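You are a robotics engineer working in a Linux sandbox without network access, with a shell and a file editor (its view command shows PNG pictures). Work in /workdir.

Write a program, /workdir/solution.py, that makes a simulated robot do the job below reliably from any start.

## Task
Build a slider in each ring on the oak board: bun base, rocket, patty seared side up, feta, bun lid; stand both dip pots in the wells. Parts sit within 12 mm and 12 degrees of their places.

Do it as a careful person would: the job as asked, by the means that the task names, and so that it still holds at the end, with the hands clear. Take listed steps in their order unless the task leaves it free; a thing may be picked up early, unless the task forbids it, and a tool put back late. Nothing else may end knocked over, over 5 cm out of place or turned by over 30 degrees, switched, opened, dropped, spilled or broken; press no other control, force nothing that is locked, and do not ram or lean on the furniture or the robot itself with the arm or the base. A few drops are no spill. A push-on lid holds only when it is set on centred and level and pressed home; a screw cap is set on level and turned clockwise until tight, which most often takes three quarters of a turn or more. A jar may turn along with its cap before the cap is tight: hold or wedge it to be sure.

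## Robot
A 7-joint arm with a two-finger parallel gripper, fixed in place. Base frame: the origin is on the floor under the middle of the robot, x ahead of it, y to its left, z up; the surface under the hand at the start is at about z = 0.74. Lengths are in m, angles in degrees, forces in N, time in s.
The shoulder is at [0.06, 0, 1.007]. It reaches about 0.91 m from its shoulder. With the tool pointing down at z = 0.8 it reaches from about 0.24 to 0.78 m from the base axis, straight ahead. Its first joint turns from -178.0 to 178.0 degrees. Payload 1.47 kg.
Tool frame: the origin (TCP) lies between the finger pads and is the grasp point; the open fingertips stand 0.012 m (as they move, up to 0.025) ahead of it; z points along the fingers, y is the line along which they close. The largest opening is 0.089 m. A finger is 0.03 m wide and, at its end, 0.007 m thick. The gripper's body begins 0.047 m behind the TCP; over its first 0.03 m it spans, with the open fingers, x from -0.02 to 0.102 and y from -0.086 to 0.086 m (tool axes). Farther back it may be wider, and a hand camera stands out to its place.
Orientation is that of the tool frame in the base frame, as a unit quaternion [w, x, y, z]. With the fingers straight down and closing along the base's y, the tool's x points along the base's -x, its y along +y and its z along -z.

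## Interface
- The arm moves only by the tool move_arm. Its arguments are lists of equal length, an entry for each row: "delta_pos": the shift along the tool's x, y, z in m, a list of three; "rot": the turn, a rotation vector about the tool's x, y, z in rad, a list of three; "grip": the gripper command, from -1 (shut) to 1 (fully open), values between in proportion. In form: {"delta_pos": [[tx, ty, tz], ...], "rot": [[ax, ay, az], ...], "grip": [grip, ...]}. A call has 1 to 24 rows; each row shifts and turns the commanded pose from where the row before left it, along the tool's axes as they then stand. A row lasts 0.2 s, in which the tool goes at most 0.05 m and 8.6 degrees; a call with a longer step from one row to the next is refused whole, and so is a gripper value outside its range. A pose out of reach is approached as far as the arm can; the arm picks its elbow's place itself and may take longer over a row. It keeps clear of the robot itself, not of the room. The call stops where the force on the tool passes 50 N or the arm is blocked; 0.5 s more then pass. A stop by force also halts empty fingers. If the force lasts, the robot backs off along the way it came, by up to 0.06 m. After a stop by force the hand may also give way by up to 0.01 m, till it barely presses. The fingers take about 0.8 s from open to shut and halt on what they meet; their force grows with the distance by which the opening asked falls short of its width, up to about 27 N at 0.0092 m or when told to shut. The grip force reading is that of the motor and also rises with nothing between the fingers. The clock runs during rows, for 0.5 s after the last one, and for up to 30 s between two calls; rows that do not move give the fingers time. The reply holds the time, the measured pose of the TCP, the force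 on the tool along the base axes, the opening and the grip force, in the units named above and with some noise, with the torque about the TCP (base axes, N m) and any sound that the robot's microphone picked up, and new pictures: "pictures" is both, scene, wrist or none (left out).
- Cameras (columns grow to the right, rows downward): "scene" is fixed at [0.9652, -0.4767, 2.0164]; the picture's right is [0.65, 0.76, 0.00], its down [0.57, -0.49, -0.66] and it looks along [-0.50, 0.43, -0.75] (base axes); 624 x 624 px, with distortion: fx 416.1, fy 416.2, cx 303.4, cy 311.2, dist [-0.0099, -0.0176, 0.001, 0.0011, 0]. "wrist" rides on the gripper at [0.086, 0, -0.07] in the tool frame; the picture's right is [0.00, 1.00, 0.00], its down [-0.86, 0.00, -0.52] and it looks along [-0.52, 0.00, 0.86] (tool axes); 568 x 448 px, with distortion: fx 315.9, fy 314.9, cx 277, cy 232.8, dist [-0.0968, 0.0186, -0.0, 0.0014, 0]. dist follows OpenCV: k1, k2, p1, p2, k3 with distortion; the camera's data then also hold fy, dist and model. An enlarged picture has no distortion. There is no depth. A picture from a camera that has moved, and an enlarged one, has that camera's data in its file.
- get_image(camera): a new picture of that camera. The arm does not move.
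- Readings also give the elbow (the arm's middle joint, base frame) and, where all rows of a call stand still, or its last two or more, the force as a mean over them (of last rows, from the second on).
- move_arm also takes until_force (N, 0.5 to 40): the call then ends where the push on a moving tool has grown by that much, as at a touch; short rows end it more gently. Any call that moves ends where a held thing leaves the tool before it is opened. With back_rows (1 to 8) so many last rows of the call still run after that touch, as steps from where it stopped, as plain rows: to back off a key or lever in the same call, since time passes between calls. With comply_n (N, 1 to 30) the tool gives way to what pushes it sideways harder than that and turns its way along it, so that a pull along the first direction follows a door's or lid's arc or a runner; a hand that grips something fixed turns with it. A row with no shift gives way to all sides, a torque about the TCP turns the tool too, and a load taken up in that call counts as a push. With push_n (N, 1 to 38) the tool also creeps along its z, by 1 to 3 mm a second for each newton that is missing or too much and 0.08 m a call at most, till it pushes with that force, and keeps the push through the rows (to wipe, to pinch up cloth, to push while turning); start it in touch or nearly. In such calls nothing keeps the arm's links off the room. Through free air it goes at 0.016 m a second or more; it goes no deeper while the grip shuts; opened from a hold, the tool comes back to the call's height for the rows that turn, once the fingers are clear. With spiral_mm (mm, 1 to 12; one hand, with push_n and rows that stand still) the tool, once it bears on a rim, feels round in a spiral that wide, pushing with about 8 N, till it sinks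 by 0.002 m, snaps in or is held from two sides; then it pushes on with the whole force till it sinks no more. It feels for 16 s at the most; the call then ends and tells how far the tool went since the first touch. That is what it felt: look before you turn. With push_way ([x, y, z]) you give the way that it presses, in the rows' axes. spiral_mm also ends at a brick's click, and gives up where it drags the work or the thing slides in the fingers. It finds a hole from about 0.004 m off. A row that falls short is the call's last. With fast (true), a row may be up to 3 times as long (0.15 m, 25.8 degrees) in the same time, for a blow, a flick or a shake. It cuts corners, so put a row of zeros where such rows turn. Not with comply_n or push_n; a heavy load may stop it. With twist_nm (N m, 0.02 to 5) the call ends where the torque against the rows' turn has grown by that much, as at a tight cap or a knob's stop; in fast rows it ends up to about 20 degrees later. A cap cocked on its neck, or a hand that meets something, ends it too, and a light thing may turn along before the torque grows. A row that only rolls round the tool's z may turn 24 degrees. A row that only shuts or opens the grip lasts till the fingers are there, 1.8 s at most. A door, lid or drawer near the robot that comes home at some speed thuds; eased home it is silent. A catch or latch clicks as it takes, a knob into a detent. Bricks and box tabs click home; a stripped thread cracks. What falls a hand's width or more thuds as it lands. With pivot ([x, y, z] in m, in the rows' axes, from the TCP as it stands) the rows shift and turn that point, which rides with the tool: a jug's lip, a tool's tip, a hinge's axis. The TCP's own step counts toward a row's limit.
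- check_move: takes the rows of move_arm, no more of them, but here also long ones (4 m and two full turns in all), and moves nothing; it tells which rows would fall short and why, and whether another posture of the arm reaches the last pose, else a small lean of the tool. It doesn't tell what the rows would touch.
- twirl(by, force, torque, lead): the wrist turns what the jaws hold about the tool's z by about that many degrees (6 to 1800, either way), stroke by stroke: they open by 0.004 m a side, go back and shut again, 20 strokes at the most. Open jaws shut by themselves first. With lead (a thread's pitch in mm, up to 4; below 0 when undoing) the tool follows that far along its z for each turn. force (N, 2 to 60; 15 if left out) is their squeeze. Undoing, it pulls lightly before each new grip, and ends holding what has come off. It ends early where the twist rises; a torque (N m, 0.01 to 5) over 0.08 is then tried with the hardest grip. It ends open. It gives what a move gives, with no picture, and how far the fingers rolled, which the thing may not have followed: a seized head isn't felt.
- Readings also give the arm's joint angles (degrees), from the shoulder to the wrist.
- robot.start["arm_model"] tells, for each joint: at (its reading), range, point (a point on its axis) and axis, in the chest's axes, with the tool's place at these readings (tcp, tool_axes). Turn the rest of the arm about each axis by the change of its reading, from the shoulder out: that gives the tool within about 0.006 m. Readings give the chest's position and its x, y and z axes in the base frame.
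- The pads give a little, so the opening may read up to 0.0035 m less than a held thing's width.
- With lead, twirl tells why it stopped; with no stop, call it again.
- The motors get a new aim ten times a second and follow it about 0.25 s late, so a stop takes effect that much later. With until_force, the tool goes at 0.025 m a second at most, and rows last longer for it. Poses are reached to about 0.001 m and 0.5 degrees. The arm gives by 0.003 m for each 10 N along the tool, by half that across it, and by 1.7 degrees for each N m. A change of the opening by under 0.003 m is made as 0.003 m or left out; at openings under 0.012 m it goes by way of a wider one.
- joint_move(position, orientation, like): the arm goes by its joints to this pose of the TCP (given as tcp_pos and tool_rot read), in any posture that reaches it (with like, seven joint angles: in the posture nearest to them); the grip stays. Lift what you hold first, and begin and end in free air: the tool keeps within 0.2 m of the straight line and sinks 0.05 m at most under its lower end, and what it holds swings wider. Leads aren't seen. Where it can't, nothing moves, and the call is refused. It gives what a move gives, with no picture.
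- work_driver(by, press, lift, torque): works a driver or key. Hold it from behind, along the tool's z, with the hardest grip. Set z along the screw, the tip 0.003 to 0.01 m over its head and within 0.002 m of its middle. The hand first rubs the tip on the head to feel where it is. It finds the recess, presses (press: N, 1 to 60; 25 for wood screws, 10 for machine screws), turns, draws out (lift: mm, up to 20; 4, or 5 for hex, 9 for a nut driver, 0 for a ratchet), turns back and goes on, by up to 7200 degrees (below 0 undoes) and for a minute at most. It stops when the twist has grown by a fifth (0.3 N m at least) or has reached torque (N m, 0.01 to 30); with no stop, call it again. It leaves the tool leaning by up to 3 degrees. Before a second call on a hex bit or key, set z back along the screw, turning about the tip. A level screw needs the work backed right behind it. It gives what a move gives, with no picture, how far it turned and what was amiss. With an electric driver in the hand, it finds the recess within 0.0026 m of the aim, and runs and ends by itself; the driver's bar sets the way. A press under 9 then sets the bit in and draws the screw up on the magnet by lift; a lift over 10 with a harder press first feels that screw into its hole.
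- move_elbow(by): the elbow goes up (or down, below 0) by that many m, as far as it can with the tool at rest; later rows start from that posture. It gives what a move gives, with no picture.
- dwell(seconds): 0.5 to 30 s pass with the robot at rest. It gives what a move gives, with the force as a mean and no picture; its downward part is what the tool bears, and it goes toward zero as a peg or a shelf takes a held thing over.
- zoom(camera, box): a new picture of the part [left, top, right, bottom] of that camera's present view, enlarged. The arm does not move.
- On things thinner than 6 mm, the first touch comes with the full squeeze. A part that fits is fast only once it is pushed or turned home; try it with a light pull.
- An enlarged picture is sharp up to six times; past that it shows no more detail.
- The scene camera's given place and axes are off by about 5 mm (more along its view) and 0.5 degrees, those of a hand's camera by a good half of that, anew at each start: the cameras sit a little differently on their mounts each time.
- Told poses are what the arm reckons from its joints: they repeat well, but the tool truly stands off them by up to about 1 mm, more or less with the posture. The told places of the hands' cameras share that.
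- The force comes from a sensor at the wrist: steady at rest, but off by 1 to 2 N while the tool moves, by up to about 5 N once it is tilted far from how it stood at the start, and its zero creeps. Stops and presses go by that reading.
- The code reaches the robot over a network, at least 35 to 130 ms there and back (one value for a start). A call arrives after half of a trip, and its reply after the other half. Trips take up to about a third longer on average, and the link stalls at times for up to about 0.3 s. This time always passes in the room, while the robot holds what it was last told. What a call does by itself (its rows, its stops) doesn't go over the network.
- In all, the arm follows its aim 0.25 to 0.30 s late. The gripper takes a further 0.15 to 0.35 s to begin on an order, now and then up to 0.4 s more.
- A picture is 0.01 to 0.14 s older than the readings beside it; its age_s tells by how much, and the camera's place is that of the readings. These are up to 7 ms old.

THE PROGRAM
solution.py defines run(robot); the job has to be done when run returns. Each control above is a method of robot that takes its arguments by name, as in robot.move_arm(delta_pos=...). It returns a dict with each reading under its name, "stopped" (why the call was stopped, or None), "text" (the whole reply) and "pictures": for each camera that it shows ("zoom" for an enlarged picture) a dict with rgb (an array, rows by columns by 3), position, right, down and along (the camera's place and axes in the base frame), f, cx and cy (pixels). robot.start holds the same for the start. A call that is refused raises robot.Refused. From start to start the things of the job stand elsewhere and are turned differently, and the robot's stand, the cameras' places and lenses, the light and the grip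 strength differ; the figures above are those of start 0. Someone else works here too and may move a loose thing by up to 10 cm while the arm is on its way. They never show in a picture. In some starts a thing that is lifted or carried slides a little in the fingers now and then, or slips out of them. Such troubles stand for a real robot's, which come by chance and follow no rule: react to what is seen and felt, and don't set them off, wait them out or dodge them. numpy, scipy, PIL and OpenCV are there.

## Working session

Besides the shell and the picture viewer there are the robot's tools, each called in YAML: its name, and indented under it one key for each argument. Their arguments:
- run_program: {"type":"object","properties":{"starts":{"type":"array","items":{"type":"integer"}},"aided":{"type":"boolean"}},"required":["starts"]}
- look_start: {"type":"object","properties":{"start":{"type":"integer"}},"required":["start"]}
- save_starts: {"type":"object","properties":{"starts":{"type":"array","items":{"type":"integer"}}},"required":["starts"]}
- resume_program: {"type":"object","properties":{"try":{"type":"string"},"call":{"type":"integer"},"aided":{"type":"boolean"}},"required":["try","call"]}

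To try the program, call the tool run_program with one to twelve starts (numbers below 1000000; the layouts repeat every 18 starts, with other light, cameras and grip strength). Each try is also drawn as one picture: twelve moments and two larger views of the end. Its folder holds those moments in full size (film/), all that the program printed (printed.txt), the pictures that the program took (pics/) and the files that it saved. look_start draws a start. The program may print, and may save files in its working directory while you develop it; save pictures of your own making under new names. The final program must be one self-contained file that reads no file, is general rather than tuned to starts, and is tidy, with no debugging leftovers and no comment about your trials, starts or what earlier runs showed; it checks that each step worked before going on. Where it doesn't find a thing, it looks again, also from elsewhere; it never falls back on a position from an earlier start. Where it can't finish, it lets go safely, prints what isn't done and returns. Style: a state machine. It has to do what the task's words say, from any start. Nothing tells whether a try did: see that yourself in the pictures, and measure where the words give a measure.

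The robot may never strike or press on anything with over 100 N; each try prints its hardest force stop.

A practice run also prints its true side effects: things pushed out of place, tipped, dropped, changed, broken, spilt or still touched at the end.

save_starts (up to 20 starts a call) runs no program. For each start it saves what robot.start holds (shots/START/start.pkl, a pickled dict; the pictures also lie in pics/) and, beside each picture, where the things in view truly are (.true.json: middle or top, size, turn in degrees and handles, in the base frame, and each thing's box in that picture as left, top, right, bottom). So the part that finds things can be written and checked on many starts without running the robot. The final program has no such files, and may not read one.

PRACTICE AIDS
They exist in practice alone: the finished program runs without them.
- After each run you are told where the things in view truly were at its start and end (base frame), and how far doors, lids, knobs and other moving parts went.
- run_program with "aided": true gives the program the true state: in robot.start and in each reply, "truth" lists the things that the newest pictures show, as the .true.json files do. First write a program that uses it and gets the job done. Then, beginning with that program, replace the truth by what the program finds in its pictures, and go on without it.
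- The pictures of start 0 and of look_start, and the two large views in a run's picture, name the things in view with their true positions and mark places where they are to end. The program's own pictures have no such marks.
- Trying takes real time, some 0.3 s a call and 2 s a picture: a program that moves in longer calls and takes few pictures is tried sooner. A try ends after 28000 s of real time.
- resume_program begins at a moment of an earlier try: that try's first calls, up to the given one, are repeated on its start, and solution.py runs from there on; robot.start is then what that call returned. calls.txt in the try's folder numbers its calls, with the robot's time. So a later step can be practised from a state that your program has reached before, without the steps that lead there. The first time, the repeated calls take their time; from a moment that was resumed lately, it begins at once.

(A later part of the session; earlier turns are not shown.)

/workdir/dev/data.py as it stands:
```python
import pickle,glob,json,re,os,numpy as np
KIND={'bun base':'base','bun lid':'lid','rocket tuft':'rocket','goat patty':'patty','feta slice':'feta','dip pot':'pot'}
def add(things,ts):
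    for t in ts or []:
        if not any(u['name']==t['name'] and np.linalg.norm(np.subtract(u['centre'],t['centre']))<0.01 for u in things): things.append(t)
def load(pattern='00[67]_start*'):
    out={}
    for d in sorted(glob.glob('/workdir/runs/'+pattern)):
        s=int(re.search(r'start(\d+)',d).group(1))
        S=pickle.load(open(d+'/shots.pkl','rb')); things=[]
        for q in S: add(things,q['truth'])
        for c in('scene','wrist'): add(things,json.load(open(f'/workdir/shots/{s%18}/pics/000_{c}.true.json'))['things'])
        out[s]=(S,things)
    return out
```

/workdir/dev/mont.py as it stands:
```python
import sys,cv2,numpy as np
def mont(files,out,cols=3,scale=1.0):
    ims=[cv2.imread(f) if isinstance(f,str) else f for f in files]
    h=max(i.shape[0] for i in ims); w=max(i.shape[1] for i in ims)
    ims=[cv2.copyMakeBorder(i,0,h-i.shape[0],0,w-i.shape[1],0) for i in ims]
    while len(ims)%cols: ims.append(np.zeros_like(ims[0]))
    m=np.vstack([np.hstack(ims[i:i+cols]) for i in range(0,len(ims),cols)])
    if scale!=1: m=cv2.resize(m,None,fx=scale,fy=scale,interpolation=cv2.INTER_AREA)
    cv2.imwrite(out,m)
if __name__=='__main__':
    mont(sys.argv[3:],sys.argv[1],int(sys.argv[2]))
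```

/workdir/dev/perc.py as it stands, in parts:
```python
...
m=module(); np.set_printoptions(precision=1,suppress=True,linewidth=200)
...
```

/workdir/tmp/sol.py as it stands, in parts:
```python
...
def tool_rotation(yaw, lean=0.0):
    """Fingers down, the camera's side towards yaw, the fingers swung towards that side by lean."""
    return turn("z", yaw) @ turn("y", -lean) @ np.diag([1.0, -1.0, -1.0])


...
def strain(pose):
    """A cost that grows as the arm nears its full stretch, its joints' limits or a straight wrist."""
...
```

```bash
cd /workdir; cat src/30_view* src/35_colour* src/40_board*
```

```text
# ---------------------------------------------------------------------------------------- pictures

class Grid:
    """A square raster on a level plane; rows run along x, columns along y."""

    def __init__(self, box, cell):
        self.cell = cell
        self.origin = np.array([box[0], box[2]])
        self.shape = (int(round((box[1] - box[0]) / cell)), int(round((box[3] - box[2]) / cell)))

    def points(self):
        return self.place(np.stack(np.indices(self.shape), -1))

    def place(self, index):
        return self.origin + np.asarray(index) * self.cell

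    def read(self, raster, xy):
        index = np.rint((xy[..., :2] - self.origin) / self.cell).astype(int)
        return raster[index[..., 0].clip(0, self.shape[0] - 1), index[..., 1].clip(0, self.shape[1] - 1)]


def sample(image, pixels, outside=0):
    """Bilinear values of an image at a two-dimensional array of pixel places."""
    return cv2.remap(image, pixels.astype(np.float32), None, cv2.INTER_LINEAR,
                     borderMode=cv2.BORDER_CONSTANT, borderValue=outside)


def disc(radius):
    size = 2 * int(round(radius)) + 1
    return cv2.getStructuringElement(cv2.MORPH_ELLIPSE, (size, size))


def opened(mask, radius):
    """The mask without its specks and thin lines."""
    return cv2.morphologyEx(mask.astype(np.uint8), cv2.MORPH_OPEN, disc(radius))


def peaks(score, floor, radius):
    """Indices of the local maxima above floor, the best first, at least radius apart."""
    window = np.ones((int(radius) | 1,) * 2, np.uint8)
    found = np.argwhere((score >= cv2.dilate(score, window)) & (score > floor))
    kept = []
    for index in sorted(found, key=lambda i: -score[tuple(i)]):
        if all(np.linalg.norm(index - other) >= radius for other in kept):
            kept.append(index)
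    return kept


class View:
    """A picture of the hand camera with the camera's pose; mount corrects the pose that was told."""

    def __init__(self, picture, tool, opening, mount):
        self.rgb = np.asarray(picture["rgb"])
        self.tool, self.opening = tool, opening
        self.told_place = np.asarray(picture["position"], float)
        self.told_axes = Rotation.from_matrix(
            np.stack([picture["right"], picture["down"], picture["along"]], 1)).as_matrix()
        self.matrix = np.array([[picture["f"], 0, picture["cx"]],
                                [0, picture.get("fy", picture["f"]), picture["cy"]], [0, 0, 1]], float)
        self.dist = np.asarray(picture.get("dist", np.zeros(5)), float)
        self.grey = np.log(self.rgb.astype(np.float32).mean(2) + 6)
        self.labels = None
        self.remount(mount)

    def aim(self, mount):
        self.place = self.told_place + self.told_axes @ mount[:3]
        self.axes = self.told_axes @ Rotation.from_rotvec(mount[3:]).as_matrix()

    def remount(self, mount):
        """Take up a mount correction and mark the pixels that the fingers do not hide."""
        self.aim(mount)
        self.clear = np.pad(np.ones(np.subtract(self.grey.shape, 6), np.float32), 3)
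        position, rotation = self.tool
        fingers = [position + box_points(low, high, 0.01) @ rotation.T for low, high in finger_boxes(self.opening)]
        self.clear = self.behind(fingers, 4 if mount.any() else 16).clear

    def shadow(self, points, margin):
        """The pixels that a convex body covers."""
        covered = np.zeros(self.grey.shape, np.uint8)
        pixels = self.project(points)
        pixels = pixels[np.abs(pixels).max(1) < 2000]
        if len(pixels) > 2:
            cv2.fillConvexPoly(covered, cv2.convexHull(np.rint(pixels).astype(np.int32)), 1)
        return cv2.dilate(covered, disc(margin)) > 0

    def behind(self, bodies, margin=2):
        """This view with all that these bodies hide marked as unseen."""
        view = copy.copy(self)
        for points in bodies:
            view.clear = view.clear * ~self.shadow(points, margin)
        return view

    def apart_from(self, parts):
        """This view with the colours that these parts account for wiped out."""
        view = copy.copy(self)
        for part in parts:
            own = self.shadow(part.body(0.005), 1) & np.isin(self.labels, part.kind.colours + part.kind.underside * part.tumbled)
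            view.labels = np.where(own, OTHER, view.labels).astype(np.uint8)
        return view

    def mask(self, colours):
        return np.isin(np.arange(OTHER + 1), colours).astype(np.float32)[self.labels]

    def project(self, points):
        local = (points - self.place) @ self.axes
        depth = np.maximum(local[..., 2], 1e-3)
        x, y = local[..., 0] / depth, local[..., 1] / depth
        k1, k2, p1, p2, k3 = self.dist
        r2 = x * x + y * y
        gain = 1 + r2 * (k1 + r2 * (k2 + r2 * k3))
        bent = np.stack([x * gain + 2 * p1 * x * y + p2 * (r2 + 2 * x * x),
                         y * gain + p1 * (r2 + 2 * y * y) + 2 * p2 * x * y], -1)
        pixels = bent * np.diag(self.matrix)[:2] + self.matrix[:2, 2]
        return np.where((r2 < 4)[..., None], pixels, -1e4)

    def sights(self, pixels):
        """Directions through pixels in the camera's own axes."""
        flat = cv2.undistortPointsIter(np.asarray(pixels, float).reshape(-1, 1, 2), self.matrix, self.dist,
                                       None, None, (cv2.TERM_CRITERIA_COUNT, 15, 0))
        return at_height(flat.reshape(-1, 2), 1.0)

    def on_plane(self, sights, z):
        rays = sights @ self.axes.T
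        return (self.place + rays * ((z - self.place[2]) / rays[:, 2])[:, None])[:, :2]

    def sees(self, points):
        """The share of these points that lie in the open part of the picture."""
        return float(sample(self.clear, self.project(points).reshape(1, -1, 2)).mean())


def shades(rgb):
    """Paleness, redness and brightness on a log scale, where light and exposure only shift them."""
    level = np.log(cv2.GaussianBlur(rgb.astype(np.float32), (0, 0), 0.8) + 6)
    red, blue = level[..., 0] - level[..., 1], level[..., 2] - level[..., 1]
    return np.stack([0.93 * blue - 0.37 * red, 0.93 * red + 0.37 * blue, level[..., 1]], -1)


def wood_shade(views):
    """The table's shade, which fills most of an overview and stands for the light's colour."""
    seen = np.concatenate([shades(view.rgb)[view.clear > 0.5] for view in views])
    return np.median(seen[(np.abs(seen[:, 0] + 0.55) < 0.35) & (seen[:, 1] > -0.1) & (seen[:, 2] > 4)], 0)


def label_colours(view, wood):
    """Give each pixel of the view the likeliest colour of the palette."""
    shade = shades(view.rgb) - wood
    table = np.array(list(PALETTE.values()), np.float32)[:, :, None, None]
    cost = ((shade[..., 0] - table[:, 0]) / table[:, 3]) ** 2 + ((shade[..., 1] - table[:, 1]) / table[:, 4]) ** 2
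    light = shade[..., 2] - table[:, 2]
    ground = [light[colour][(cost[colour] < 3) & (view.clear > 0.5)] for colour in GROUND]
    light -= np.percentile(np.concatenate(ground + [[0.0]]), 55)
    cost += (light / np.where(light < 0, table[:, 5], table[:, 6])) ** 2
    labels = (cost + 2 * np.log(table[:, 3] * table[:, 4])).argmin(0)
    view.labels = np.where(cost.min(0) < 25, labels, OTHER).astype(np.uint8)


# ---------------------------------------------------------------------------------------- board and mats

@dataclass
class Slab:
    """A rectangular board or mat that lies on the table."""
    middle: np.ndarray
    yaw: float
    top: float
    size: tuple = BOARD_SIZE

    def place(self, local):
        return self.middle + np.asarray(local) @ turn2(self.yaw).T

    def covers(self, xy, margin=0.0):
        local = (xy[..., :2] - self.middle) @ turn2(self.yaw)
        return (np.abs(local) <= np.array(self.size) / 2 + margin).all(-1)


def colour_share(views, points, colour, heights):
    """Of the views that show bare ground at these places, the share that shows this colour; else NaN."""
    hits, looks = np.zeros((2,) + points.shape[:2], np.float32)
    for view in views:
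        pixels = [view.project(at_height(points, z)) for z in heights]
        hits += np.min([sample(view.mask([colour]) * view.clear, p) for p in pixels], 0)
        looks += np.min([sample(view.mask(GROUND) * view.clear, p) for p in pixels], 0)
    return np.where(looks > 0.5, hits / np.maximum(looks, 0.5), np.nan)


def largest_blob(mask):
    """Indices of the cells of the largest connected patch."""
    count, labels, stats, _ = cv2.connectedComponentsWithStats(mask.astype(np.uint8))
    return np.argwhere(labels == 1 + stats[1:, cv2.CC_STAT_AREA].argmax()) if count > 1 else np.zeros((0, 2), int)


def find_mat(views, colour, level):
    """The mat of this colour, or None."""
    grid, top = Grid(MAP_BOX, 0.002), level + MAT_THICK
    cells = largest_blob(opened(colour_share(views, grid.points(), colour, (level, top)) > 0.5, 3))
    if len(cells) * grid.cell ** 2 < 0.01:
        return None
    middle, size, yaw = cv2.minAreaRect(cells.astype(np.float32))
    return Slab(grid.place(middle), yaw, top, tuple((np.array(size) + 1) * grid.cell))


def find_board(views, top):
    """The best oak rectangle of the board's size, turned so that the rings lie right, or None."""
    grid, best = Grid(MAP_BOX, 0.004), (0.0, None)
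    votes = np.nan_to_num(colour_share(views, grid.points(), OAK, (top,)) - 0.5).astype(np.float32)
    offsets = (np.stack(np.indices((101, 101)), -1) - 50) * grid.cell
    for yaw in range(0, 180, 2):
        slab = Slab(np.zeros(2), yaw, top)
        kernel = 2.0 * slab.covers(offsets) - slab.covers(offsets, 0.02)
        _, score, _, index = cv2.minMaxLoc(cv2.filter2D(votes, -1, kernel / np.abs(kernel).sum()))
        if score > best[0]:
            best = (score, Slab(grid.place(index[::-1]), yaw, top))
    if best[0] < 0.2:
        return None
    return max((best[1], replace(best[1], yaw=best[1].yaw - 180)), key=lambda board: sum(
        len(ring_line(view, centre, top, 0.010)[1]) for view in views for centre in board.place(RINGS)))


def radial_profiles(view, centre, z, radii):
    """Brightness along the spokes of a level circle, and which spokes are in view."""
    pixels = view.project(at_height(centre + SPOKES[:, None] * radii[None, :, None], z))
    return cv2.GaussianBlur(sample(view.grey, pixels), (7, 1), 1.5), sample(view.clear, pixels).min(1) > 0.99


def ring_line(view, centre, z, reach):
    """The spokes on which a ring's dark line shows within reach of its place, and how far out of place."""
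    step, side = 0.00025, 10
    offsets = np.arange(-reach - side * step, reach + (side + 0.5) * step, step)
    profile, seen = radial_profiles(view, centre, z, RING_RADIUS + offsets)
    inner, middle, outer = profile[:, :-2 * side], profile[:, side:-side], profile[:, 2 * side:]
    best = (inner + outer - 2 * middle).argmax(1)
    depth = (np.minimum(inner, outer) - middle)[np.arange(len(best)), best]
    good = seen & (depth > 0.04) & (best > 0) & (best < middle.shape[1] - 1)
    return SPOKES[good], offsets[best[good] + side]


def well_rim(view, centre, z, reach):
    """The spokes on which a well's rim shows within reach of its place, and how far out of place."""
    offsets = np.arange(-reach, reach + 1e-6, 0.00025)
    profile, seen = radial_profiles(view, centre, z, WELL_RADIUS + offsets)
    rise = np.gradient(profile, axis=1)
    best = rise.argmax(1)
    good = seen & (rise.max(1) > 0.01) & (best > 0) & (best < len(offsets) - 1)
    return SPOKES[good], offsets[best[good]]


def fit_shift(spokes, offsets, rough):
    """The shift of a circle that best explains its edge's offsets, and the misfit that is left."""
    terms, x = at_height(spokes, 1.0), np.zeros(3)
    for width in (8, 4, 2, 1, 1, 1):
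        weights = 1 / (1 + ((offsets - terms @ x) / (width * rough)) ** 2) ** 2
        x = np.linalg.solve(terms.T * weights @ terms + np.diag([0.1, 0.1, 2.0]), terms.T * weights @ offsets)
    return x[:2], offsets - spokes @ x[:2]


def board_in_place(view, board):
    """Whether a close view shows the rings and the wells where they are expected."""
    traces = [trace(view, centre, board.top, 0.004)
              for trace, places in ((ring_line, RINGS), (well_rim, WELLS)) for centre in board.place(places)]
    _, misfit = fit_shift(*(np.concatenate(column) for column in zip(*traces)), 0.0005)
    return (np.abs(misfit) < 0.001).sum() >= max(12, len(misfit) / 2)


def calibrate(views, board, mount, mount_doubt, top_doubt):
    """Fit the camera's mount and the board's pose to the rings. Returns both, or None for a poor fit."""
    x = np.concatenate([mount, board.middle, [board.yaw, board.top]])
    expected = x.copy()
    spread = np.array([mount_doubt] * 3 + [2 * mount_doubt] * 3 + [1e3] * 3 + [top_doubt])

    def errors(x, lines):
        centres = Slab(x[6:8], x[8], x[9]).place(RINGS)
        for view in views:
            view.aim(x[:6])
        misfit = [np.linalg.norm(view.on_plane(sights, x[9]) - centres[ring], axis=1) - RING_RADIUS
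                  for view, ring, sights in lines]
        return np.concatenate(misfit + [0.001 * (x - expected) / spread])

    for reach in (0.012, 0.004, 0.002):
        lines = []
        for view in views:
            for ring, centre in enumerate(board.place(RINGS)):
                spokes, offsets = ring_line(view, centre, board.top, reach)
                if len(offsets) >= 8:
                    points = at_height(centre + spokes * (RING_RADIUS + offsets)[:, None], board.top)
                    lines.append((view, ring, view.sights(view.project(points))))
        if sum(len(line[2]) for line in lines) < 100:
            return None
        x = least_squares(errors, x, loss="soft_l1", f_scale=reach / 4, x_scale=[1] * 8 + [500, 1], args=(lines,)).x
        misfit = np.median(np.abs(errors(x, lines)))
        board = Slab(x[6:8], x[8], x[9])
    return (x[:6], board) if misfit < 0.001 else None
```

```bash
cd /workdir; cat src/50_parts* src/55_table*
```

```text
# ---------------------------------------------------------------------------------------- the parts

@dataclass(eq=False)
class Part:
    kind: Kind
    foot: np.ndarray        # the middle of its underside
    axes: np.ndarray = field(default_factory=lambda: np.eye(3))
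    tumbled: bool = False   # it has fallen and does not lie plainly on its underside

    def point(self, local):
        return self.foot + np.asarray(local) @ self.axes.T

    def centre(self):
        return self.point(self.kind.height / 2 * UP)

    def tilt(self):
        return tilt_of(self.axes[:, 2])

    def turned_over(self):
        return Part(self.kind, self.point(self.kind.height * UP), self.axes * [-1, 1, -1], True)

    def in_frame(self, pose):
        return replace(self, foot=(self.foot - pose[0]) @ pose[1], axes=pose[1].T @ self.axes)

    def carried_by(self, pose):
        return replace(self, foot=pose[0] + pose[1] @ self.foot, axes=pose[1] @ self.axes)

    def body(self, margin=0.0):
        """Points round its lower and its upper edge."""
        ring = circle(16) * (self.kind.radius + margin)
        return self.point(np.vstack([at_height(ring, 0.0), at_height(ring, self.kind.height)]))

    def lowest(self):
        """The height of its lowest point, allowing for its rounded edges."""
        return self.body()[:, 2].min() + 0.15 * self.kind.height * abs(np.sin(np.radians(2 * self.tilt())))

    def tops(self, xy, margin):
        """The height of its upper face over these places, and zero beside it."""
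        middle, normal = self.point(self.kind.height * UP), self.axes[:, 2]
        over = np.linalg.norm(xy - self.centre()[:2], axis=-1) < self.kind.radius + margin
        top = self.body()[:, 2].max() if self.tumbled else middle[2] - (xy - middle[:2]) @ normal[:2] / normal[2]
        return np.where(over, top, 0.0)


def face_share(views, part, colours, height):
    """The share of these colours on the part's cross-section at this height, in the views from its top's side."""
    points = part.point(at_height(circle(16)[:, None] * [[0.005], [0.010], [0.015]], height))
    hits = looks = 0.0
    for view in views:
        pixels = view.project(points)
        weight = sample(view.clear, pixels) * max(0.0, unit(view.place - part.foot) @ part.axes[:, 2]) ** 2
        hits, looks = hits + (sample(view.mask(colours), pixels) * weight).sum(), looks + weight.sum()
    return hits / max(looks, 3.0)


def shows_underside(views, part):
    """Whether the face that is taken for its top is its underside."""
    return face_share(views, part, part.kind.underside, part.kind.height) > 0.33


def edge_pixels(view, part, circles, offsets, sunk=False):
    """Pixels along the spokes, across the edge that the view has of these circles (heights and radii).

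    That is the outermost one on each spoke, or the innermost for what is seen through an opening."""
    eye = (view.place - part.foot) @ part.axes
    heights, radii = np.array(circles).T
    extent = (radii - (SPOKES @ eye[:2])[:, None]) / (eye[2] - heights)
    edge = (-extent if sunk else extent).argmax(1)
    spokes = SPOKES[:, None] * (radii[edge, None] + offsets)[..., None]
    return view.project(part.point(at_height(spokes, heights[edge, None])))


def best_edges(score, clear, offsets):
    """The spokes with a best place in plain view, that place on each, and the number of spokes in view."""
    best, middle = score.argmax(1), len(offsets) // 2
    around = np.clip(best[:, None] + np.arange(-3, 5), 0, len(offsets) - 1)
    good = (best > 1) & (best < len(offsets) - 3) & (np.take_along_axis(clear, around, 1).min(1) > 0.99)
    seen = good | (clear[:, middle - 4:middle + 5].min(1) > 0.99)
    return SPOKES[good], (offsets[best[good]] + offsets[best[good] + 1]) / 2, int(seen.sum())


def with_shade(colours):
    """The hand's shade greys what is white and browns the crumb."""
    return colours + (GREY,) * (WHITE in colours) + (TOAST,) * (CRUMB in colours)


def colour_edge(view, part, reach, colours=None):
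    """Where the part's colour ends, as offsets from its expected edge."""
    offsets = np.linspace(-reach, reach, 49)
    pixels = edge_pixels(view, part, part.kind.outline, offsets)
    clear, inside = sample(view.clear, pixels), sample(view.mask(colours or part.kind.colours), pixels)
    return best_edges(np.cumsum((2 * inside - 1) * clear, 1), clear, offsets)


def close_edge(view, part, reach):
    """The same for a close view. There a dip ends in a dark line, inside the glint on its pot's rim."""
    if part.kind is not POT:
        return colour_edge(view, part, reach, with_shade(part.kind.colours))
    offsets = np.arange(-reach, reach, 0.0003)
    pixels = edge_pixels(view, part, POT.outline + (POT_MOUTH,), offsets, sunk=True)
    clear, inside = sample(view.clear, pixels), sample(view.mask(with_shade(POT.colours)), pixels)
    rise = np.diff(cv2.GaussianBlur(sample(view.grey, pixels), (7, 1), 1.5), axis=1)
    after_glint = cv2.dilate(rise.clip(0), np.ones((1, 12), np.uint8), anchor=(11, 0))
    dip_before = cv2.erode(inside, np.ones((1, 16), np.uint8), anchor=(15, 0))
    fall = (-rise - after_glint) * np.roll(dip_before, 6, 1)[:, :-1] * clear[:, 1:]
    return best_edges(fall * (fall > 0.012), clear, offsets)


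def fit_part(views, part, trace, reach):
    """The part, shifted in its own plane to fit the views, and how well it fits, from 0 to 1."""
    pixel = np.mean([view.place[2] - part.foot[2] for view in views]) / views[0].matrix[0, 0]
    rough = np.hypot(part.kind.rough, pixel)
    for narrowed in (reach, 0.008):
        spokes, offsets, seen = zip(*(trace(view, part, narrowed) for view in views))
        shift, misfit = fit_shift(np.vstack(spokes), np.concatenate(offsets), rough)
        part = replace(part, foot=part.point([*shift, 0.0]))
    return part, float(np.exp(-0.5 * (misfit / rough) ** 2).sum() / max(sum(seen), len(SPOKES) / 2))


def fit_close(view, part, reach):
    """The same for one close view, with the hand's shade allowed for or not, whichever fits better."""
    traces = (close_edge,) if part.kind is POT else (close_edge, colour_edge)
    return max((fit_part([view], part, trace, reach) for trace in traces), key=lambda result: result[1])


def silhouette_fits(views, kind, centres, normals):
    """For each of these poses, how well the kind's colours just fill its silhouette, up to 1."""
    radius, corner = kind.outline[0][1], 0.4 * kind.height
    sizes = np.array([0.35, 0.65, 0.86, 1.15, 1.35])
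    spots, signs = circle(16) * sizes[:, None, None], np.repeat(np.where(sizes < 1, 1, -1), 16)
    hits, looks = np.zeros((2, len(centres), len(signs)))
    for view in views:
        sight = unit(centres - view.place)
        facing = np.abs((sight * normals).sum(1, keepdims=True))
        long = unit(np.cross(sight, normals) + 1e-9)
        short = corner + (radius - corner) * facing + (kind.height / 2 - corner) * np.sqrt(1.001 - facing ** 2)
        half_axes = np.stack([radius * long, short * np.cross(sight, long)], 1)
        pixels = view.project(centres[:, None] + spots.reshape(-1, 2) @ half_axes)
        hits += sample(view.mask(kind.colours + kind.underside) * view.clear, pixels)
        looks += sample(view.clear, pixels)
    inside, outside = (hits[:, side].sum(1) / np.maximum(looks[:, side].sum(1), 12) for side in (signs > 0, signs < 0))
    return inside - outside


def fit_silhouette(views, part, shift, swing):
    """The part, moved by about shift and its axis by about swing to fill its silhouette best, and that fit."""
    random, best = np.random.default_rng(0), np.concatenate([part.centre(), part.axes[:, 2]])[None]
    spread = np.append(np.broadcast_to(shift, 3), [swing] * 3)
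    for scale in 0.8 ** np.arange(12):
        poses = np.vstack([best, best[random.integers(len(best), size=400)] + scale * spread * random.normal(size=(400, 6))])
        poses[:, 3:] = unit(poses[:, 3:])
        fits = silhouette_fits(views, part.kind, poses[:, :3], poses[:, 3:])
        best = poses[np.argsort(-fits)[:20]]
    centre, normal = best[0, :3], best[0, 3:]
    return Part(part.kind, centre - part.kind.height / 2 * normal, frame_on(normal), True), float(fits.max())


def colour_spots(views, colours, radius, z, floor):
    """Places in the arm's range where a view shows a patch of these colours with some bare ground round it."""
    grid, spots = Grid(MAP_BOX, 0.004), []
    reach = np.hypot(*(np.indices((25, 25)) - 12)) * grid.cell / radius
    inner, outer = (ring / ring.sum() for ring in (reach < 0.9, (reach > 1.25) & (reach < 1.7)))
    for view in views:
        pixels = view.project(at_height(grid.points(), z))
        colour, ground = (sample(view.mask(which) * view.clear, pixels) for which in (colours, GROUND))
        score = cv2.filter2D(colour, -1, inner - 1.5 * outer) * (cv2.filter2D(ground, -1, outer) > 0.35)
        for xy in map(grid.place, peaks(score, floor, 7)):
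            if apart(xy, SHOULDER) < MAX_RANGE and all(apart(xy, other) > 0.015 for other in spots):
                spots.append(xy)
    return spots


# ---------------------------------------------------------------------------------------- the table

@dataclass(eq=False)
class Seat:
    """A ring or a well, what belongs there from the bottom up, and what is there."""
    name: str
    local: np.ndarray
    wanted: tuple
    depth: float = 0.0
    parts: list = field(default_factory=list)

    def missing(self):
        return self.wanted[len(self.parts):]

    def pose(self, board, layer):
        z = board.top - self.depth + sum(kind.height for kind in self.wanted[:layer])
        return Part(self.wanted[layer], at_height(board.place(self.local), z))


class Table:
    """What stands where: the board, the mats, the parts and whatever else an overview shows."""

    def __init__(self, views, board, seats, mishaps=()):
        self.board, self.seats = board, seats
        self.level = board.top - BOARD_THICK
        self.mats = {colour: mat for colour in (BLUE, YELLOW) if (mat := find_mat(views, colour, self.level))}
        self.loose = self.find_parts(views)
        for kind in LAYERS:
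            self.add_tumbled(views, kind, [place for other, place in mishaps if other is kind])
        self.grid = Grid(MAP_BOX, 0.004)
        self.surface, self.foreign = self.map_rest(views)

    def placed(self):
        return [part for seat in self.seats for part in seat.parts]

    def wanted(self, kind):
        return sum(kind in seat.missing() for seat in self.seats)

    def unexplained(self, views, parts):
        """The views without the colours of these parts and of the tops of the stacks."""
        return [view.apart_from([seat.parts[-1] for seat in self.seats if seat.parts] + parts) for view in views]

    def map_rest(self, views):
        """Rasters of the table's extent and of the tops of the foreign things on it."""
        points = self.grid.points()
        pixels = [view.project(at_height(points, self.level)) for view in views]
        ground, cloth = (np.max([sample(view.mask(colours) * view.clear, p) for view, p in zip(views, pixels)], 0) > 0.5
                         for colours in (GROUND, (CLOTH,)))
        hull = cv2.convexHull(largest_blob(opened(ground, 3))[:, ::-1].astype(np.int32))
        surface = cv2.fillConvexPoly(np.zeros(self.grid.shape, np.uint8), hull, 1)
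        known = ground | (self.heights(points, self.loose + self.placed(), 0.015) > self.heights(points, [], 0.015))
        other = cv2.erode(surface, disc(2)) * ~known
        tall, low = (cv2.dilate(opened(mask, 3), disc(3)) for mask in (other * ~cloth, other))
        return surface > 0, self.level + np.maximum(FOREIGN_HEIGHT * tall, CLOTH_HEIGHT * low)

    def heights(self, xy, parts, margin=0.0):
        """The height of the table, the slabs and these parts, all widened by margin, at these places."""
        xy = xy[..., :2]
        z = np.full(xy.shape[:-1], self.level)
        for slab in (*self.mats.values(), self.board):
            z = np.where(slab.covers(xy, margin), np.maximum(z, slab.top), z)
        for well in self.board.place(WELLS):
            z = z - WELL_DEPTH * (np.linalg.norm(xy - well, axis=-1) < WELL_RADIUS - margin)
        for part in parts:
            z = np.maximum(z, part.tops(xy, margin))
        return z

    def rest(self, kind, xy, margin=0.0):
        """The pose in which a part comes to rest with its middle over this place."""
        offsets = np.vstack([circle(24) * r for r in np.linspace(0.001, kind.foot_radius, 16)])
        z = self.heights(xy + offsets, self.placed(), margin)
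        slope, level = np.zeros(2), z.max()
        if z.min() < level:
            *slope, level = linprog([0, 0, 1], -at_height(offsets, 1.0), -z, bounds=(None, None)).x
        return Part(kind, at_height(xy, level), frame_on(unit(np.append(np.negative(slope), 1.0))))

    def may_stand_askew(self, pot):
        return self.board.covers(pot.foot) or self.rest(POT, pot.foot[:2], 0.008).tilt() > 2

    def locate(self, views, kind, xy):
        """The loose part of this kind that the views show near this place, and how well it fits.

        Near an edge it may lie flat or tilted: of the poses that would be at rest, the best fit counts."""
        part, fit = fit_part(views, Part(kind, at_height(xy, self.heights(xy, self.placed()))), colour_edge, 0.016)
        if fit < 0.1:
            return part, fit
        guesses, options = [], []
        for margin in (0.0, -0.1 * kind.height, 0.15 * kind.height, 0.3 * kind.height):
            guess = self.rest(kind, part.foot[:2], margin)
            if all(abs(guess.tilt() - other.tilt()) > 3 for other in guesses):
                guesses.append(guess)
                fitted, fit = fit_part(views, guess, colour_edge, 0.016)
                steady = self.rest(kind, fitted.foot[:2])
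                options.append((fit * (1.0 if abs(steady.tilt() - fitted.tilt()) < 6 else 0.85), fit, fitted))
        _, fit, part = max(options, key=lambda option: option[0])
        return part, fit

    def spots(self, views, kind, colours, floor):
        """Where a part of this kind may be: at patches of these colours, and on the stacks."""
        z = self.level + MAT_THICK + kind.outline[-1][0]
        stacks = [seat.parts[-1].foot[:2] for seat in self.seats if seat.parts and not seat.depth]
        return colour_spots(views, colours, kind.radius, z, floor) + stacks

    def find_parts(self, views, known=()):
        """The wanted parts that the views show lying on their undersides, besides the known ones."""
        views, parts = self.unexplained(views, list(known)), []
        found = [self.locate(views, kind, xy) for kind in LAYERS + (POT,) if self.wanted(kind)
                 for xy in self.spots(views, kind, kind.colours[:1], 0.45)]
        for part, fit in sorted(found, key=lambda entry: -entry[1]):
            if fit > GOOD_FIT and fit_part(views, part, colour_edge, 0.008)[1] > GOOD_FIT:
                parts.append(part)
                views = [view.apart_from([part]) for view in views]
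        return parts

    def add_tumbled(self, views, kind, mishaps):
        """Look in all poses for parts of this kind that are lacking or in doubt, best near these places."""
        doubted = [part for part in self.loose if part.kind is kind and self.in_doubt(views, part, mishaps)]
        self.loose = [part for part in self.loose if part not in doubted]
        lacking = self.wanted(kind) - sum(part.kind is kind for part in self.loose)
        if lacking <= 0:
            return
        rest, found = self.unexplained(views, self.loose), []
        for xy in self.spots(rest, kind, kind.colours + kind.underside, 0.25):
            guess = Part(kind, at_height(xy, self.heights(xy, self.placed()) + 0.005))
            part, fit = fit_silhouette([view for view in rest if view.sees(guess.foot)], guess, 0.012, 1.0)
            found.append((fit - min([apart(part.foot, place) for place in mishaps] + [0.25]), fit, part))
        found = [self.settle(rest, part, fit) for score, fit, part in sorted(found, key=lambda entry: -entry[0])
                 if score > GOOD_FIT and apart(part.foot, SHOULDER) < MAX_RANGE]
        for part in found + [part for part in doubted if not shows_underside(views, part)]:
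            if lacking and all(apart(part.foot, other.foot) > kind.radius for other in self.loose if other.kind is kind):
                self.loose.append(part)
                lacking -= 1

    @staticmethod
    def in_doubt(views, part, mishaps):
        """The more has gone wrong near a part, the better it has to fit."""
        count = sum(apart(part.foot, place) < NEARBY for place in mishaps)
        return shows_underside(views, part) or fit_part(views, part, colour_edge, 0.008)[1] < GOOD_FIT + 0.14 * count

    def settle(self, views, part, fit):
        """Correct a fitted silhouette: it lies plainly at rest if that fits as well, and one face is its top."""
        guess = self.rest(part.kind, part.centre()[:2])
        plain, plain_fit = fit_silhouette(views, guess, 0.003, 0.0)
        if plain_fit > fit - 0.1 and -0.007 < plain.foot[2] - guess.foot[2] < 0.013 and guess.tilt() < 30:
            part = replace(guess, foot=at_height(plain.foot, guess.foot[2]))
        elif part.tilt() > 90:
            part = part.turned_over()
        return part.turned_over() if shows_underside(views, part) else part

    def confirm(self, view, part, least_fit):
        """Whether a close view shows the part about where the map has it; if so the map takes that place."""
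        if part.tumbled:
            seen, fit = fit_silhouette([view], part, (0.003, 0.003, 0.0), 0.0)
        else:
            seen, fit = fit_close(view, part, 0.016)
        found = fit > least_fit and apart(seen.foot, part.foot) < 0.008
        if found:
            part.foot = seen.foot
        return found

    def as_mapped(self, view, target):
        """Whether a close view shows the parts and the mats round this part as the map has them."""
        in_view = view.behind([part.body() for part in self.placed()])
        near = [part for part in self.loose if part is not target and apart(part.foot, target.foot) < NEARBY]
        if not all([self.confirm(view, part, 0.25) for part in near if in_view.sees(part.body(0.004)) > 0.9]):
            return False
        points = self.grid.points()
        for colour, mat in self.mats.items():
            share = colour_share([view], points, colour, (mat.top,))
            wrong = (share < 0.5) & mat.covers(points, -0.006) | (share > 0.5) & ~mat.covers(points, 0.012)
            if opened(wrong, 2).sum() * self.grid.cell ** 2 > 0.0008:
                return False
        return not any(apart(part.foot, target.foot) < NEARBY for part in self.find_parts([view], self.loose))

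    def free_spots(self, part, room):
        """Level places with about this much room round them to set the part down, the handiest first."""
        points = self.grid.points()
        others = [other for other in self.loose if other is not part]
        z = np.maximum(self.heights(points, others), self.foreign).astype(np.float32)
        usable = self.surface & ~self.board.covers(points, 0.02) & (z < self.level + 1.5 * MAT_THICK)
        level = cv2.dilate(z, disc(room / 0.007)) == cv2.erode(z, disc(room / 0.007))
        around = cv2.distanceTransform(usable.astype(np.uint8), cv2.DIST_L2, 3) * self.grid.cell
        reach = np.linalg.norm(points - SHOULDER[:2], axis=-1)
        cost = (np.linalg.norm(points - part.foot[:2], axis=-1) + 3 * np.maximum(np.abs(reach - 0.5) - 0.12, 0)
                + 5 * np.maximum(room - around, 0) + 10 * ~(level & usable))
        return [self.rest(part.kind, self.grid.place(index)) for index in peaks(-cost.astype(np.float32), -5, 15)[:6]]
```

```bash
cd /workdir; cat dev/tail.py dev/build.py dev/ev.py dev/ed.py; cat tmp/t2.py; cat dev/lib.py | head -80
```

```text
# ---- DEV ONLY
import pickle, time, traceback
np.set_printoptions(precision=1, suppress=True, linewidth=200)
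_N={'bun base':BASE,'bun lid':LID,'rocket tuft':ROCKET,'goat patty':PATTY,'feta slice':FETA,'dip pot':POT}
INJECT={}; LATE=1
class Spy:
    def __init__(s,r): s.r=r; s.start=r.start; s.Refused=r.Refused; s.truth=[]; s.t=0; s.n=0; s.log=[]; s.last=r.start; s.arm_slip=False; s.rng=np.random.default_rng(int(np.asarray(r.start['pictures']['wrist']['rgb']).sum())%100000)
    def __getattr__(s,name):
        def call(**k):
            slip=name=='move_arm' and s.arm_slip and len(k['grip'])>8 and 'until_force' not in k
            if slip:
                n=len(k['grip']); c=int(s.rng.integers(4,n+1)) if s.rng.random()<LATE else int(s.rng.integers(max(4,n-5),n+1)); g=k['grip'][0]; s.arm_slip=False
                k=dict(delta_pos=k['delta_pos'][:c],rot=k['rot'][:c],grip=[g]*(c-4)+[g+.014/.0445]*4); L('  INJECT row',c,'of',n)
            r=getattr(s.r,name)(**k)
            if slip: r=dict(s.r.move_arm(delta_pos=[[0,0,0]],rot=[[0,0,0]],grip=[g])); r['stopped']='injected slip'; s.n+=1; s.log.append((s.n,name,k,{}))
            s.n+=1; s.t=r.get('time_s',s.t)
            if 'tcp_pos' in r: s.last=r
            if name=='get_image': s.truth=r.get('truth') or []
            s.log.append((s.n,name,k,{a:b for a,b in r.items() if a not in('pictures','truth')}))
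            if r.get('stopped') and not ('until_force' in k and 'as was asked' in r['stopped']): L('  STOP',s.n,name,r['stopped'][:150],r.get('ft_force'))
            return r
        return call
_lines=[]
def L(*a): _lines.append(' '.join(str(x) for x in a))
class DevJob(Job):
    def true(s,part):
        c=part.point(part.kind.height/2*UP)
        ts=[t for t in s.arm.robot.truth if _N.get(t['name']) is part.kind and np.linalg.norm(t['centre']-c)<.04]
        if not ts: return 'n/a'
        t=min(ts,key=lambda t:np.linalg.norm(t['centre']-c))
        return '%s tilt %.0f/%d'%((t['centre']-c)@s.arm.pose[1]*[1,-1,-1]*1e3 if part.kind and False else (t['centre']-c)@turn('z',heading(s.arm.pose[1][:,0]))*1e3,part.tilt(),t['tilt'])
    def look(s):
        s.view=v=super().look(); r=s.arm.robot
        s.shots.append(dict(tag=s.tag,n=r.n,pic=dict(rgb=v.rgb,position=v.told_place,right=v.told_axes[:,0],down=v.told_axes[:,1],along=v.told_axes[:,2],f=v.matrix[0,0],fy=v.matrix[1,1],cx=v.matrix[0,2],cy=v.matrix[1,2],dist=v.dist),p=v.tool[0],R=v.tool[1],width=v.opening,truth=r.truth,mount=s.mount,wood=s.wood,
            board=s.board and (s.board.middle,s.board.yaw,s.board.top),hold=s.hold and (s.hold.kind.name,s.hold.foot.copy(),s.hold.axes),goal=s.goal and (s.goal.kind.name,s.goal.foot.copy()),seats=[[p.foot.copy() for p in x.parts] for x in s.seats],seat=s.seat and s.seats.index(s.seat),loose=s.table and [(p.kind.name,p.foot.copy(),p.axes) for p in s.table.loose]))
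        return v
    def step(s,state):
        r=s.arm.robot; s.tag=state.name+' '+(s.part.kind.name if s.part and state not in(State.SURVEY,State.REVIEW) else ''); n0=r.n
        h0=s.hold and s.held(); f0=s.hold and s.hold.foot.copy()
        r.arm_slip=state is State.CARRY and bool(s.seat) and r.rng.random()<INJECT.get(s.part.kind.name,0)
        nxt=super().step(state); o=''; r.arm_slip=False
        if state is State.SURVEY and s.table:
            o='%s mount %s %s top %.1f seats %s'%(dict(Counter(p.kind.name for p in s.table.loose)),s.mount[:3]*1e3,np.degrees(s.mount[3:])*10,s.board.top*1e3,[len(x.parts) for x in s.seats])
            o+=''.join(' TUMBLED %s %s tilt %.0f'%(p.kind.name,p.centre()*1e3,p.tilt()) for p in s.table.loose if p.tumbled)
            odd={(t['name'],tuple(t['centre']),t['tilt']) for q in s.shots if q['n']>n0 for t in q['truth'] if t['name'] in _N and t['tilt']>24}; o+=' TRULY %s'%odd if odd else ''
            for t in r.truth:
                if t['name'].startswith('oak'): o+=' board err %s %.1f'%((s.board.middle-t['centre'][:2])*1e3,wrap(s.board.yaw-t['yaw']))
        if state is State.CHOOSE and nxt is State.APPROACH: o='%s at %s -> %s'%(s.part.kind.name,s.part.foot*1e3,s.seat and s.seat.name)
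        if state is State.APPROACH and nxt is State.GRIP: o='err %s cost %.1f lean %.0f op %.0f J %s'%(s.true(s.part),s.grip[0],tilt_of(-s.part.axes.T@s.grip[1][1][:,2]),s.grip[2]*1e3,np.round(s.arm.joints))
        if state is State.GRIP: o='ask %.1f w %.1f gf %s calls %d'%(s.arm.ask*1e3,s.arm.opening*1e3,s.arm.squeeze,r.n-n0)+(' hold %s'%(s.hold.foot*1e3) if s.hold else '')
        if state is State.CARRY: o='gf %s J %s'%(s.arm.squeeze,np.round(s.arm.joints))
        if state is State.AIM: q=fit_close(s.view,h0,.016); o='true %s seen %.1f fit %.2f'%(s.true(h0),(q[0].foot-h0.foot)@h0.axes[:,0]*1e3,q[1])+(' BOARD DOUBT' if s.stale else '')
        if state is State.SET_DOWN:
            q=[x[3] for x in r.log if x[0]>n0 and 'until_force' in x[2]][-1]; o='at %s F %s %s'%((q['tcp_pos']-s.release[0])*1e3,q['ft_force'],'touch' if q['stopped'] else '')
        if state is State.CHECK and s.seat:
            o='true %s'%s.true(s.goal)+(' seen %s'%((s.seat.parts[-1].foot-s.goal.foot)[:2]@turn2(heading(s.arm.pose[1][:,0]))*1e3) if s.seat.parts and s.seat.parts[-1].kind is s.goal.kind else ' NOT SEATED')
        L('%d %.0fs %s>%s'%(r.n,r.t,state.name,nxt.name),o)
        if nxt in (State.RECOVER,State.SURVEY) or state is State.AIM and nxt is State.CARRY: s.events.append('%d:%s>%s(%s)'%(r.n,state.name,nxt.name,s.part and s.part.kind.name))
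        return nxt
def run(robot):
    j=DevJob(Spy(robot)); j.shots=[]; j.events=[]; j.tag=''
    try: j.run()
    except Exception: print(traceback.format_exc()[-900:])
    open('log.txt','w').write('\n'.join(_lines)+'\n'); pickle.dump(j.shots,open('shots.pkl','wb')); pickle.dump(j.arm.robot.log,open('calls.pkl','wb'))
    print('t %.0f calls %d'%(j.arm.robot.t,j.arm.robot.n),j.events)
import sys; sys.path.insert(0,'/workdir/dev')
from lib import build
s=build()
if 'dev' in sys.argv: s+=open('/workdir/dev/tail.py').read()
compile(s,'solution.py','exec'); open('/workdir/solution.py','w').write(s); print(len(s.splitlines()),'lines')
import sys,glob,re
# context round the events of runs
ctx=int(sys.argv[2]) if len(sys.argv)>2 else 2
for d in sorted(glob.glob('/workdir/runs/'+sys.argv[1]+'*')):
    L=open(d+'/log.txt').read().splitlines(); print('==',d.split('/')[-1]); keep=set()
    for i,l in enumerate(L):
        if re.search('RECOVER|>SURVEY|SURVEY>|DOUBT|STOP|NOT SEATED',l): keep|=set(range(max(0,i-ctx),min(len(L),i+2))) if not 'SURVEY>' in l else {i}
    for i in sorted(keep): print(re.sub(r' mount .*? top',' top',L[i])[:170])
def sub(p,a,b):
    s=open(p).read(); assert a in s,(p,a); open(p,'w').write(s.replace(a,b))
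def between(p,a,b,new):
    s=open(p).read(); i=s.index(a); j=s.index(b,i); open(p,'w').write(s[:i]+new+s[j:])
H,G,V,C,B,Q,T,P,A,J=['/workdir/src/'+f+'.py' for f in '10_head 20_geom 30_view 35_colour 40_board 50_parts 55_table 60_plan 70_arm 80_job'.split()]
D='/workdir/dev/tail.py'
import sys; sys.path.insert(0,'/workdir/dev')
from perc import *
NK={'bun base':m.BASE,'bun lid':m.LID,'rocket tuft':m.ROCKET,'goat patty':m.PATTY,'feta slice':m.FETA,'dip pot':m.POT}
of=m.fit_silhouette
def fs(v,p,a,b):
    r=of(v,p,a,b); print('    sil',p.kind.name,len(v),(p.foot*1e3).round(),'->',(r[0].centre()*1e3).round(),'tilt %.0f fit %.2f'%(r[0].tilt(),r[1]),'plain' if not b else ''); return r
m.fit_silhouette=fs
for run,a,b in (('010_start37',319,338),('010_start43',394,410),('014_start36',0,26)):
    S=shots(run); I=[i for i,q in enumerate(S) if a<=q['n']<=b]; q=S[-1] if run[2]=='4' else S[I[-1]]
    V=[mk(S,i,q['mount']) for i in I]; B=brd(q); t0=time.time()
    tb=m.Table(V,B,seats(B,[len(x) for x in q['seats']]))
    print(run,'%.1fs'%(time.time()-t0),len(tb.loose),[(p.kind.name,(p.centre()*1e3).round().tolist(),round(p.tilt()),round(m.heading(p.axes[:,2]))) for p in tb.loose if p.tumbled])
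import glob,types,sys
def build(upto='99'):
    return ''.join(open(f).read() for f in sorted(glob.glob('/workdir/src/*.py')) if f.split('/')[-1][:2]<=upto)
def module():
    open('/workdir/tmp/sol.py','w').write(build()); sys.path.insert(0,'/workdir/tmp')
    import sol; return sol
```

```bash
cd /workdir; cat dev/perc.py; cat > tmp/r1.py <<'E'
import sys; sys.path.insert(0,'/workdir/dev')
from perc import *
for lean,z in ((70,0.76),(-47,0.775)):
    print('lean',lean)
    for r in np.arange(.25,.76,.05):
        p=np.array([.06+r,0,z]); print('%.2f'%r,' '.join('%4.1f'%min(99,max(m.strain((p,m.tool_rotation(y,lean))),m.strain((p+[0,0,.07],m.tool_rotation(y,lean))))) for y in range(0,151,10)))
E
python3 tmp/r1.py
```

```text
import sys,time; sys.path.insert(0,'/workdir/dev')
from data import *; from lib import module; import cv2
from mont import mont
m=module(); np.set_printoptions(precision=1,suppress=True,linewidth=200)
PAL=np.array([[110,140,170],[70,100,150],[200,90,30],[0,220,230],[200,255,200],[0,110,255],[0,170,0],[0,0,160],[255,255,255],[110,110,110],[200,0,200],[120,120,0],[160,120,255],[0,200,255],[0,0,0]],'u1')
def lab(v):
    im=PAL[v.labels]; im[v.clear<.5]//=3; return im
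def views(S,mount):
    V=[m.View(q['pic'],(q['p'],q['R']),q['width'],mount) for q in S]
    w=m.wood_shade(V[:5])
    for v in V: m.label_colours(v,w)
    return V
K={'base':m.BASE,'lid':m.LID,'rocket':m.ROCKET,'patty':m.PATTY,'feta':m.FETA,'pot':m.POT}
import pickle
def shots(run): return pickle.load(open('/workdir/runs/%s/shots.pkl'%run,'rb'))
def mk(S,i,mount=None,wood=None):
    q=S[i]; v=m.View(q['pic'],(q['p'],q['R']),q['width'],q['mount'] if mount is None else mount)
    m.label_colours(v,q['wood'] if q['wood'] is not None else S[-1]['wood']); return v
def brd(q): return m.Slab(*q['board'])
def seats(board,counts):
    ss=[m.Seat(f"ring {n}", ring, m.LAYERS) for n, ring in enumerate(m.RINGS, 1)]+[m.Seat(f"well {n}", well, (m.POT,), m.WELL_DEPTH) for n, well in enumerate(m.WELLS, 1)]
    for s,c in zip(ss,counts): s.parts=[s.pose(board,i) for i in range(c)]
    return ss
def bgr(v): return np.ascontiguousarray(v.rgb[...,::-1])
def show(ps): return [(p.kind.name,(p.foot*1e3).round(1).tolist(),round(p.tilt())) for p in ps]
lean 70
0.25 99.0 99.0 99.0 99.0 99.0 99.0 99.0 99.0 99.0 99.0 99.0 99.0 99.0 99.0 99.0 99.0
0.30 99.0 99.0 99.0 99.0 99.0 99.0 99.0 99.0 99.0 99.0 99.0 99.0 99.0 99.0 99.0 99.0
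0.35 99.0 99.0 99.0 99.0 99.0 99.0 99.0 99.0 99.0 99.0 99.0 99.0 99.0 99.0 99.0 99.0
0.40 99.0 99.0 99.0 99.0 99.0 99.0 99.0 99.0 99.0 99.0  3.6  3.5  3.4 99.0 99.0 99.0
0.45 99.0 99.0 99.0 99.0 99.0 99.0 99.0 99.0  4.0  3.7  3.5  3.3  3.2  3.2  3.3 99.0
0.50 99.0 99.0 99.0 99.0 99.0 99.0  4.7  4.2  3.8  3.5  3.3  3.2  3.0  5.8 99.0 99.0
0.55 99.0 99.0 99.0 99.0 99.0  5.2  4.6  4.0  3.6  3.3  3.1  3.4 99.0 99.0 99.0 99.0
0.60 99.0 99.0 99.0 99.0  5.8  5.0  4.4  3.8  3.4  3.1  4.4 99.0 99.0 99.0 99.0 99.0
0.65 99.0 99.0 99.0  6.5  5.5  4.7  4.1  3.6  3.2  5.5 99.0 99.0 99.0 99.0 99.0 99.0
0.70 99.0 99.0 99.0  6.2  5.2  4.4  3.8  3.3  6.7 99.0 99.0 99.0 99.0 99.0 99.0 99.0
0.75 99.0 99.0  7.0  5.7  4.8  4.0  3.5 99.0 99.0 99.0 99.0 99.0 99.0 99.0 99.0 99.0
lean -47
0.25  0.0  0.0  0.0  0.0  0.1  0.1  0.2  0.3  0.4  0.5  0.7  0.9  2.0  4.4 99.0 99.0
0.30  0.0  0.0  0.0  0.1  0.1  0.2  0.2  0.3  0.4  0.6  0.8  1.0  1.3  1.8  3.4  5.2
0.35  0.0  0.0  0.0  0.1  0.1  0.2  0.3  0.3  0.5  0.6  0.8  1.1  1.4  1.8  2.4  3.2
0.40  0.0  0.0  0.0  0.1  0.1  0.2  0.3  0.4  0.5  0.7  0.8  1.1  1.4  1.9  2.4  3.2
0.45  0.0  0.0  0.0  0.1  0.2  0.2  0.3  0.4  0.5  0.7  0.9  1.1  1.4  1.9  2.4  3.1
0.50  1.3  0.9  0.3  0.1  0.2  0.3  0.3  0.5  0.6  0.7  0.9  1.1  1.4  1.8  2.3  3.2
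0.55 99.0 99.0 99.0 99.0  3.5  0.5  0.4  0.5  0.6  0.7  0.9  1.1  1.4  1.8  2.2  3.3
0.60 99.0 99.0 99.0 99.0 99.0 99.0  4.4  0.6  0.7  0.8  0.9  1.1  1.4  1.7  2.1  3.3
0.65 99.0 99.0 99.0 99.0 99.0 99.0 99.0 99.0  2.7  0.9  1.0  1.1  1.3  1.6  1.9  3.3
0.70 99.0 99.0 99.0 99.0 99.0 99.0 99.0 99.0 99.0 99.0  1.3  1.2  1.3  1.6  1.8  3.2
0.75 99.0 99.0 99.0 99.0 99.0 99.0 99.0 99.0 99.0 99.0 99.0  3.9  1.4  1.5  1.7  2.9
```

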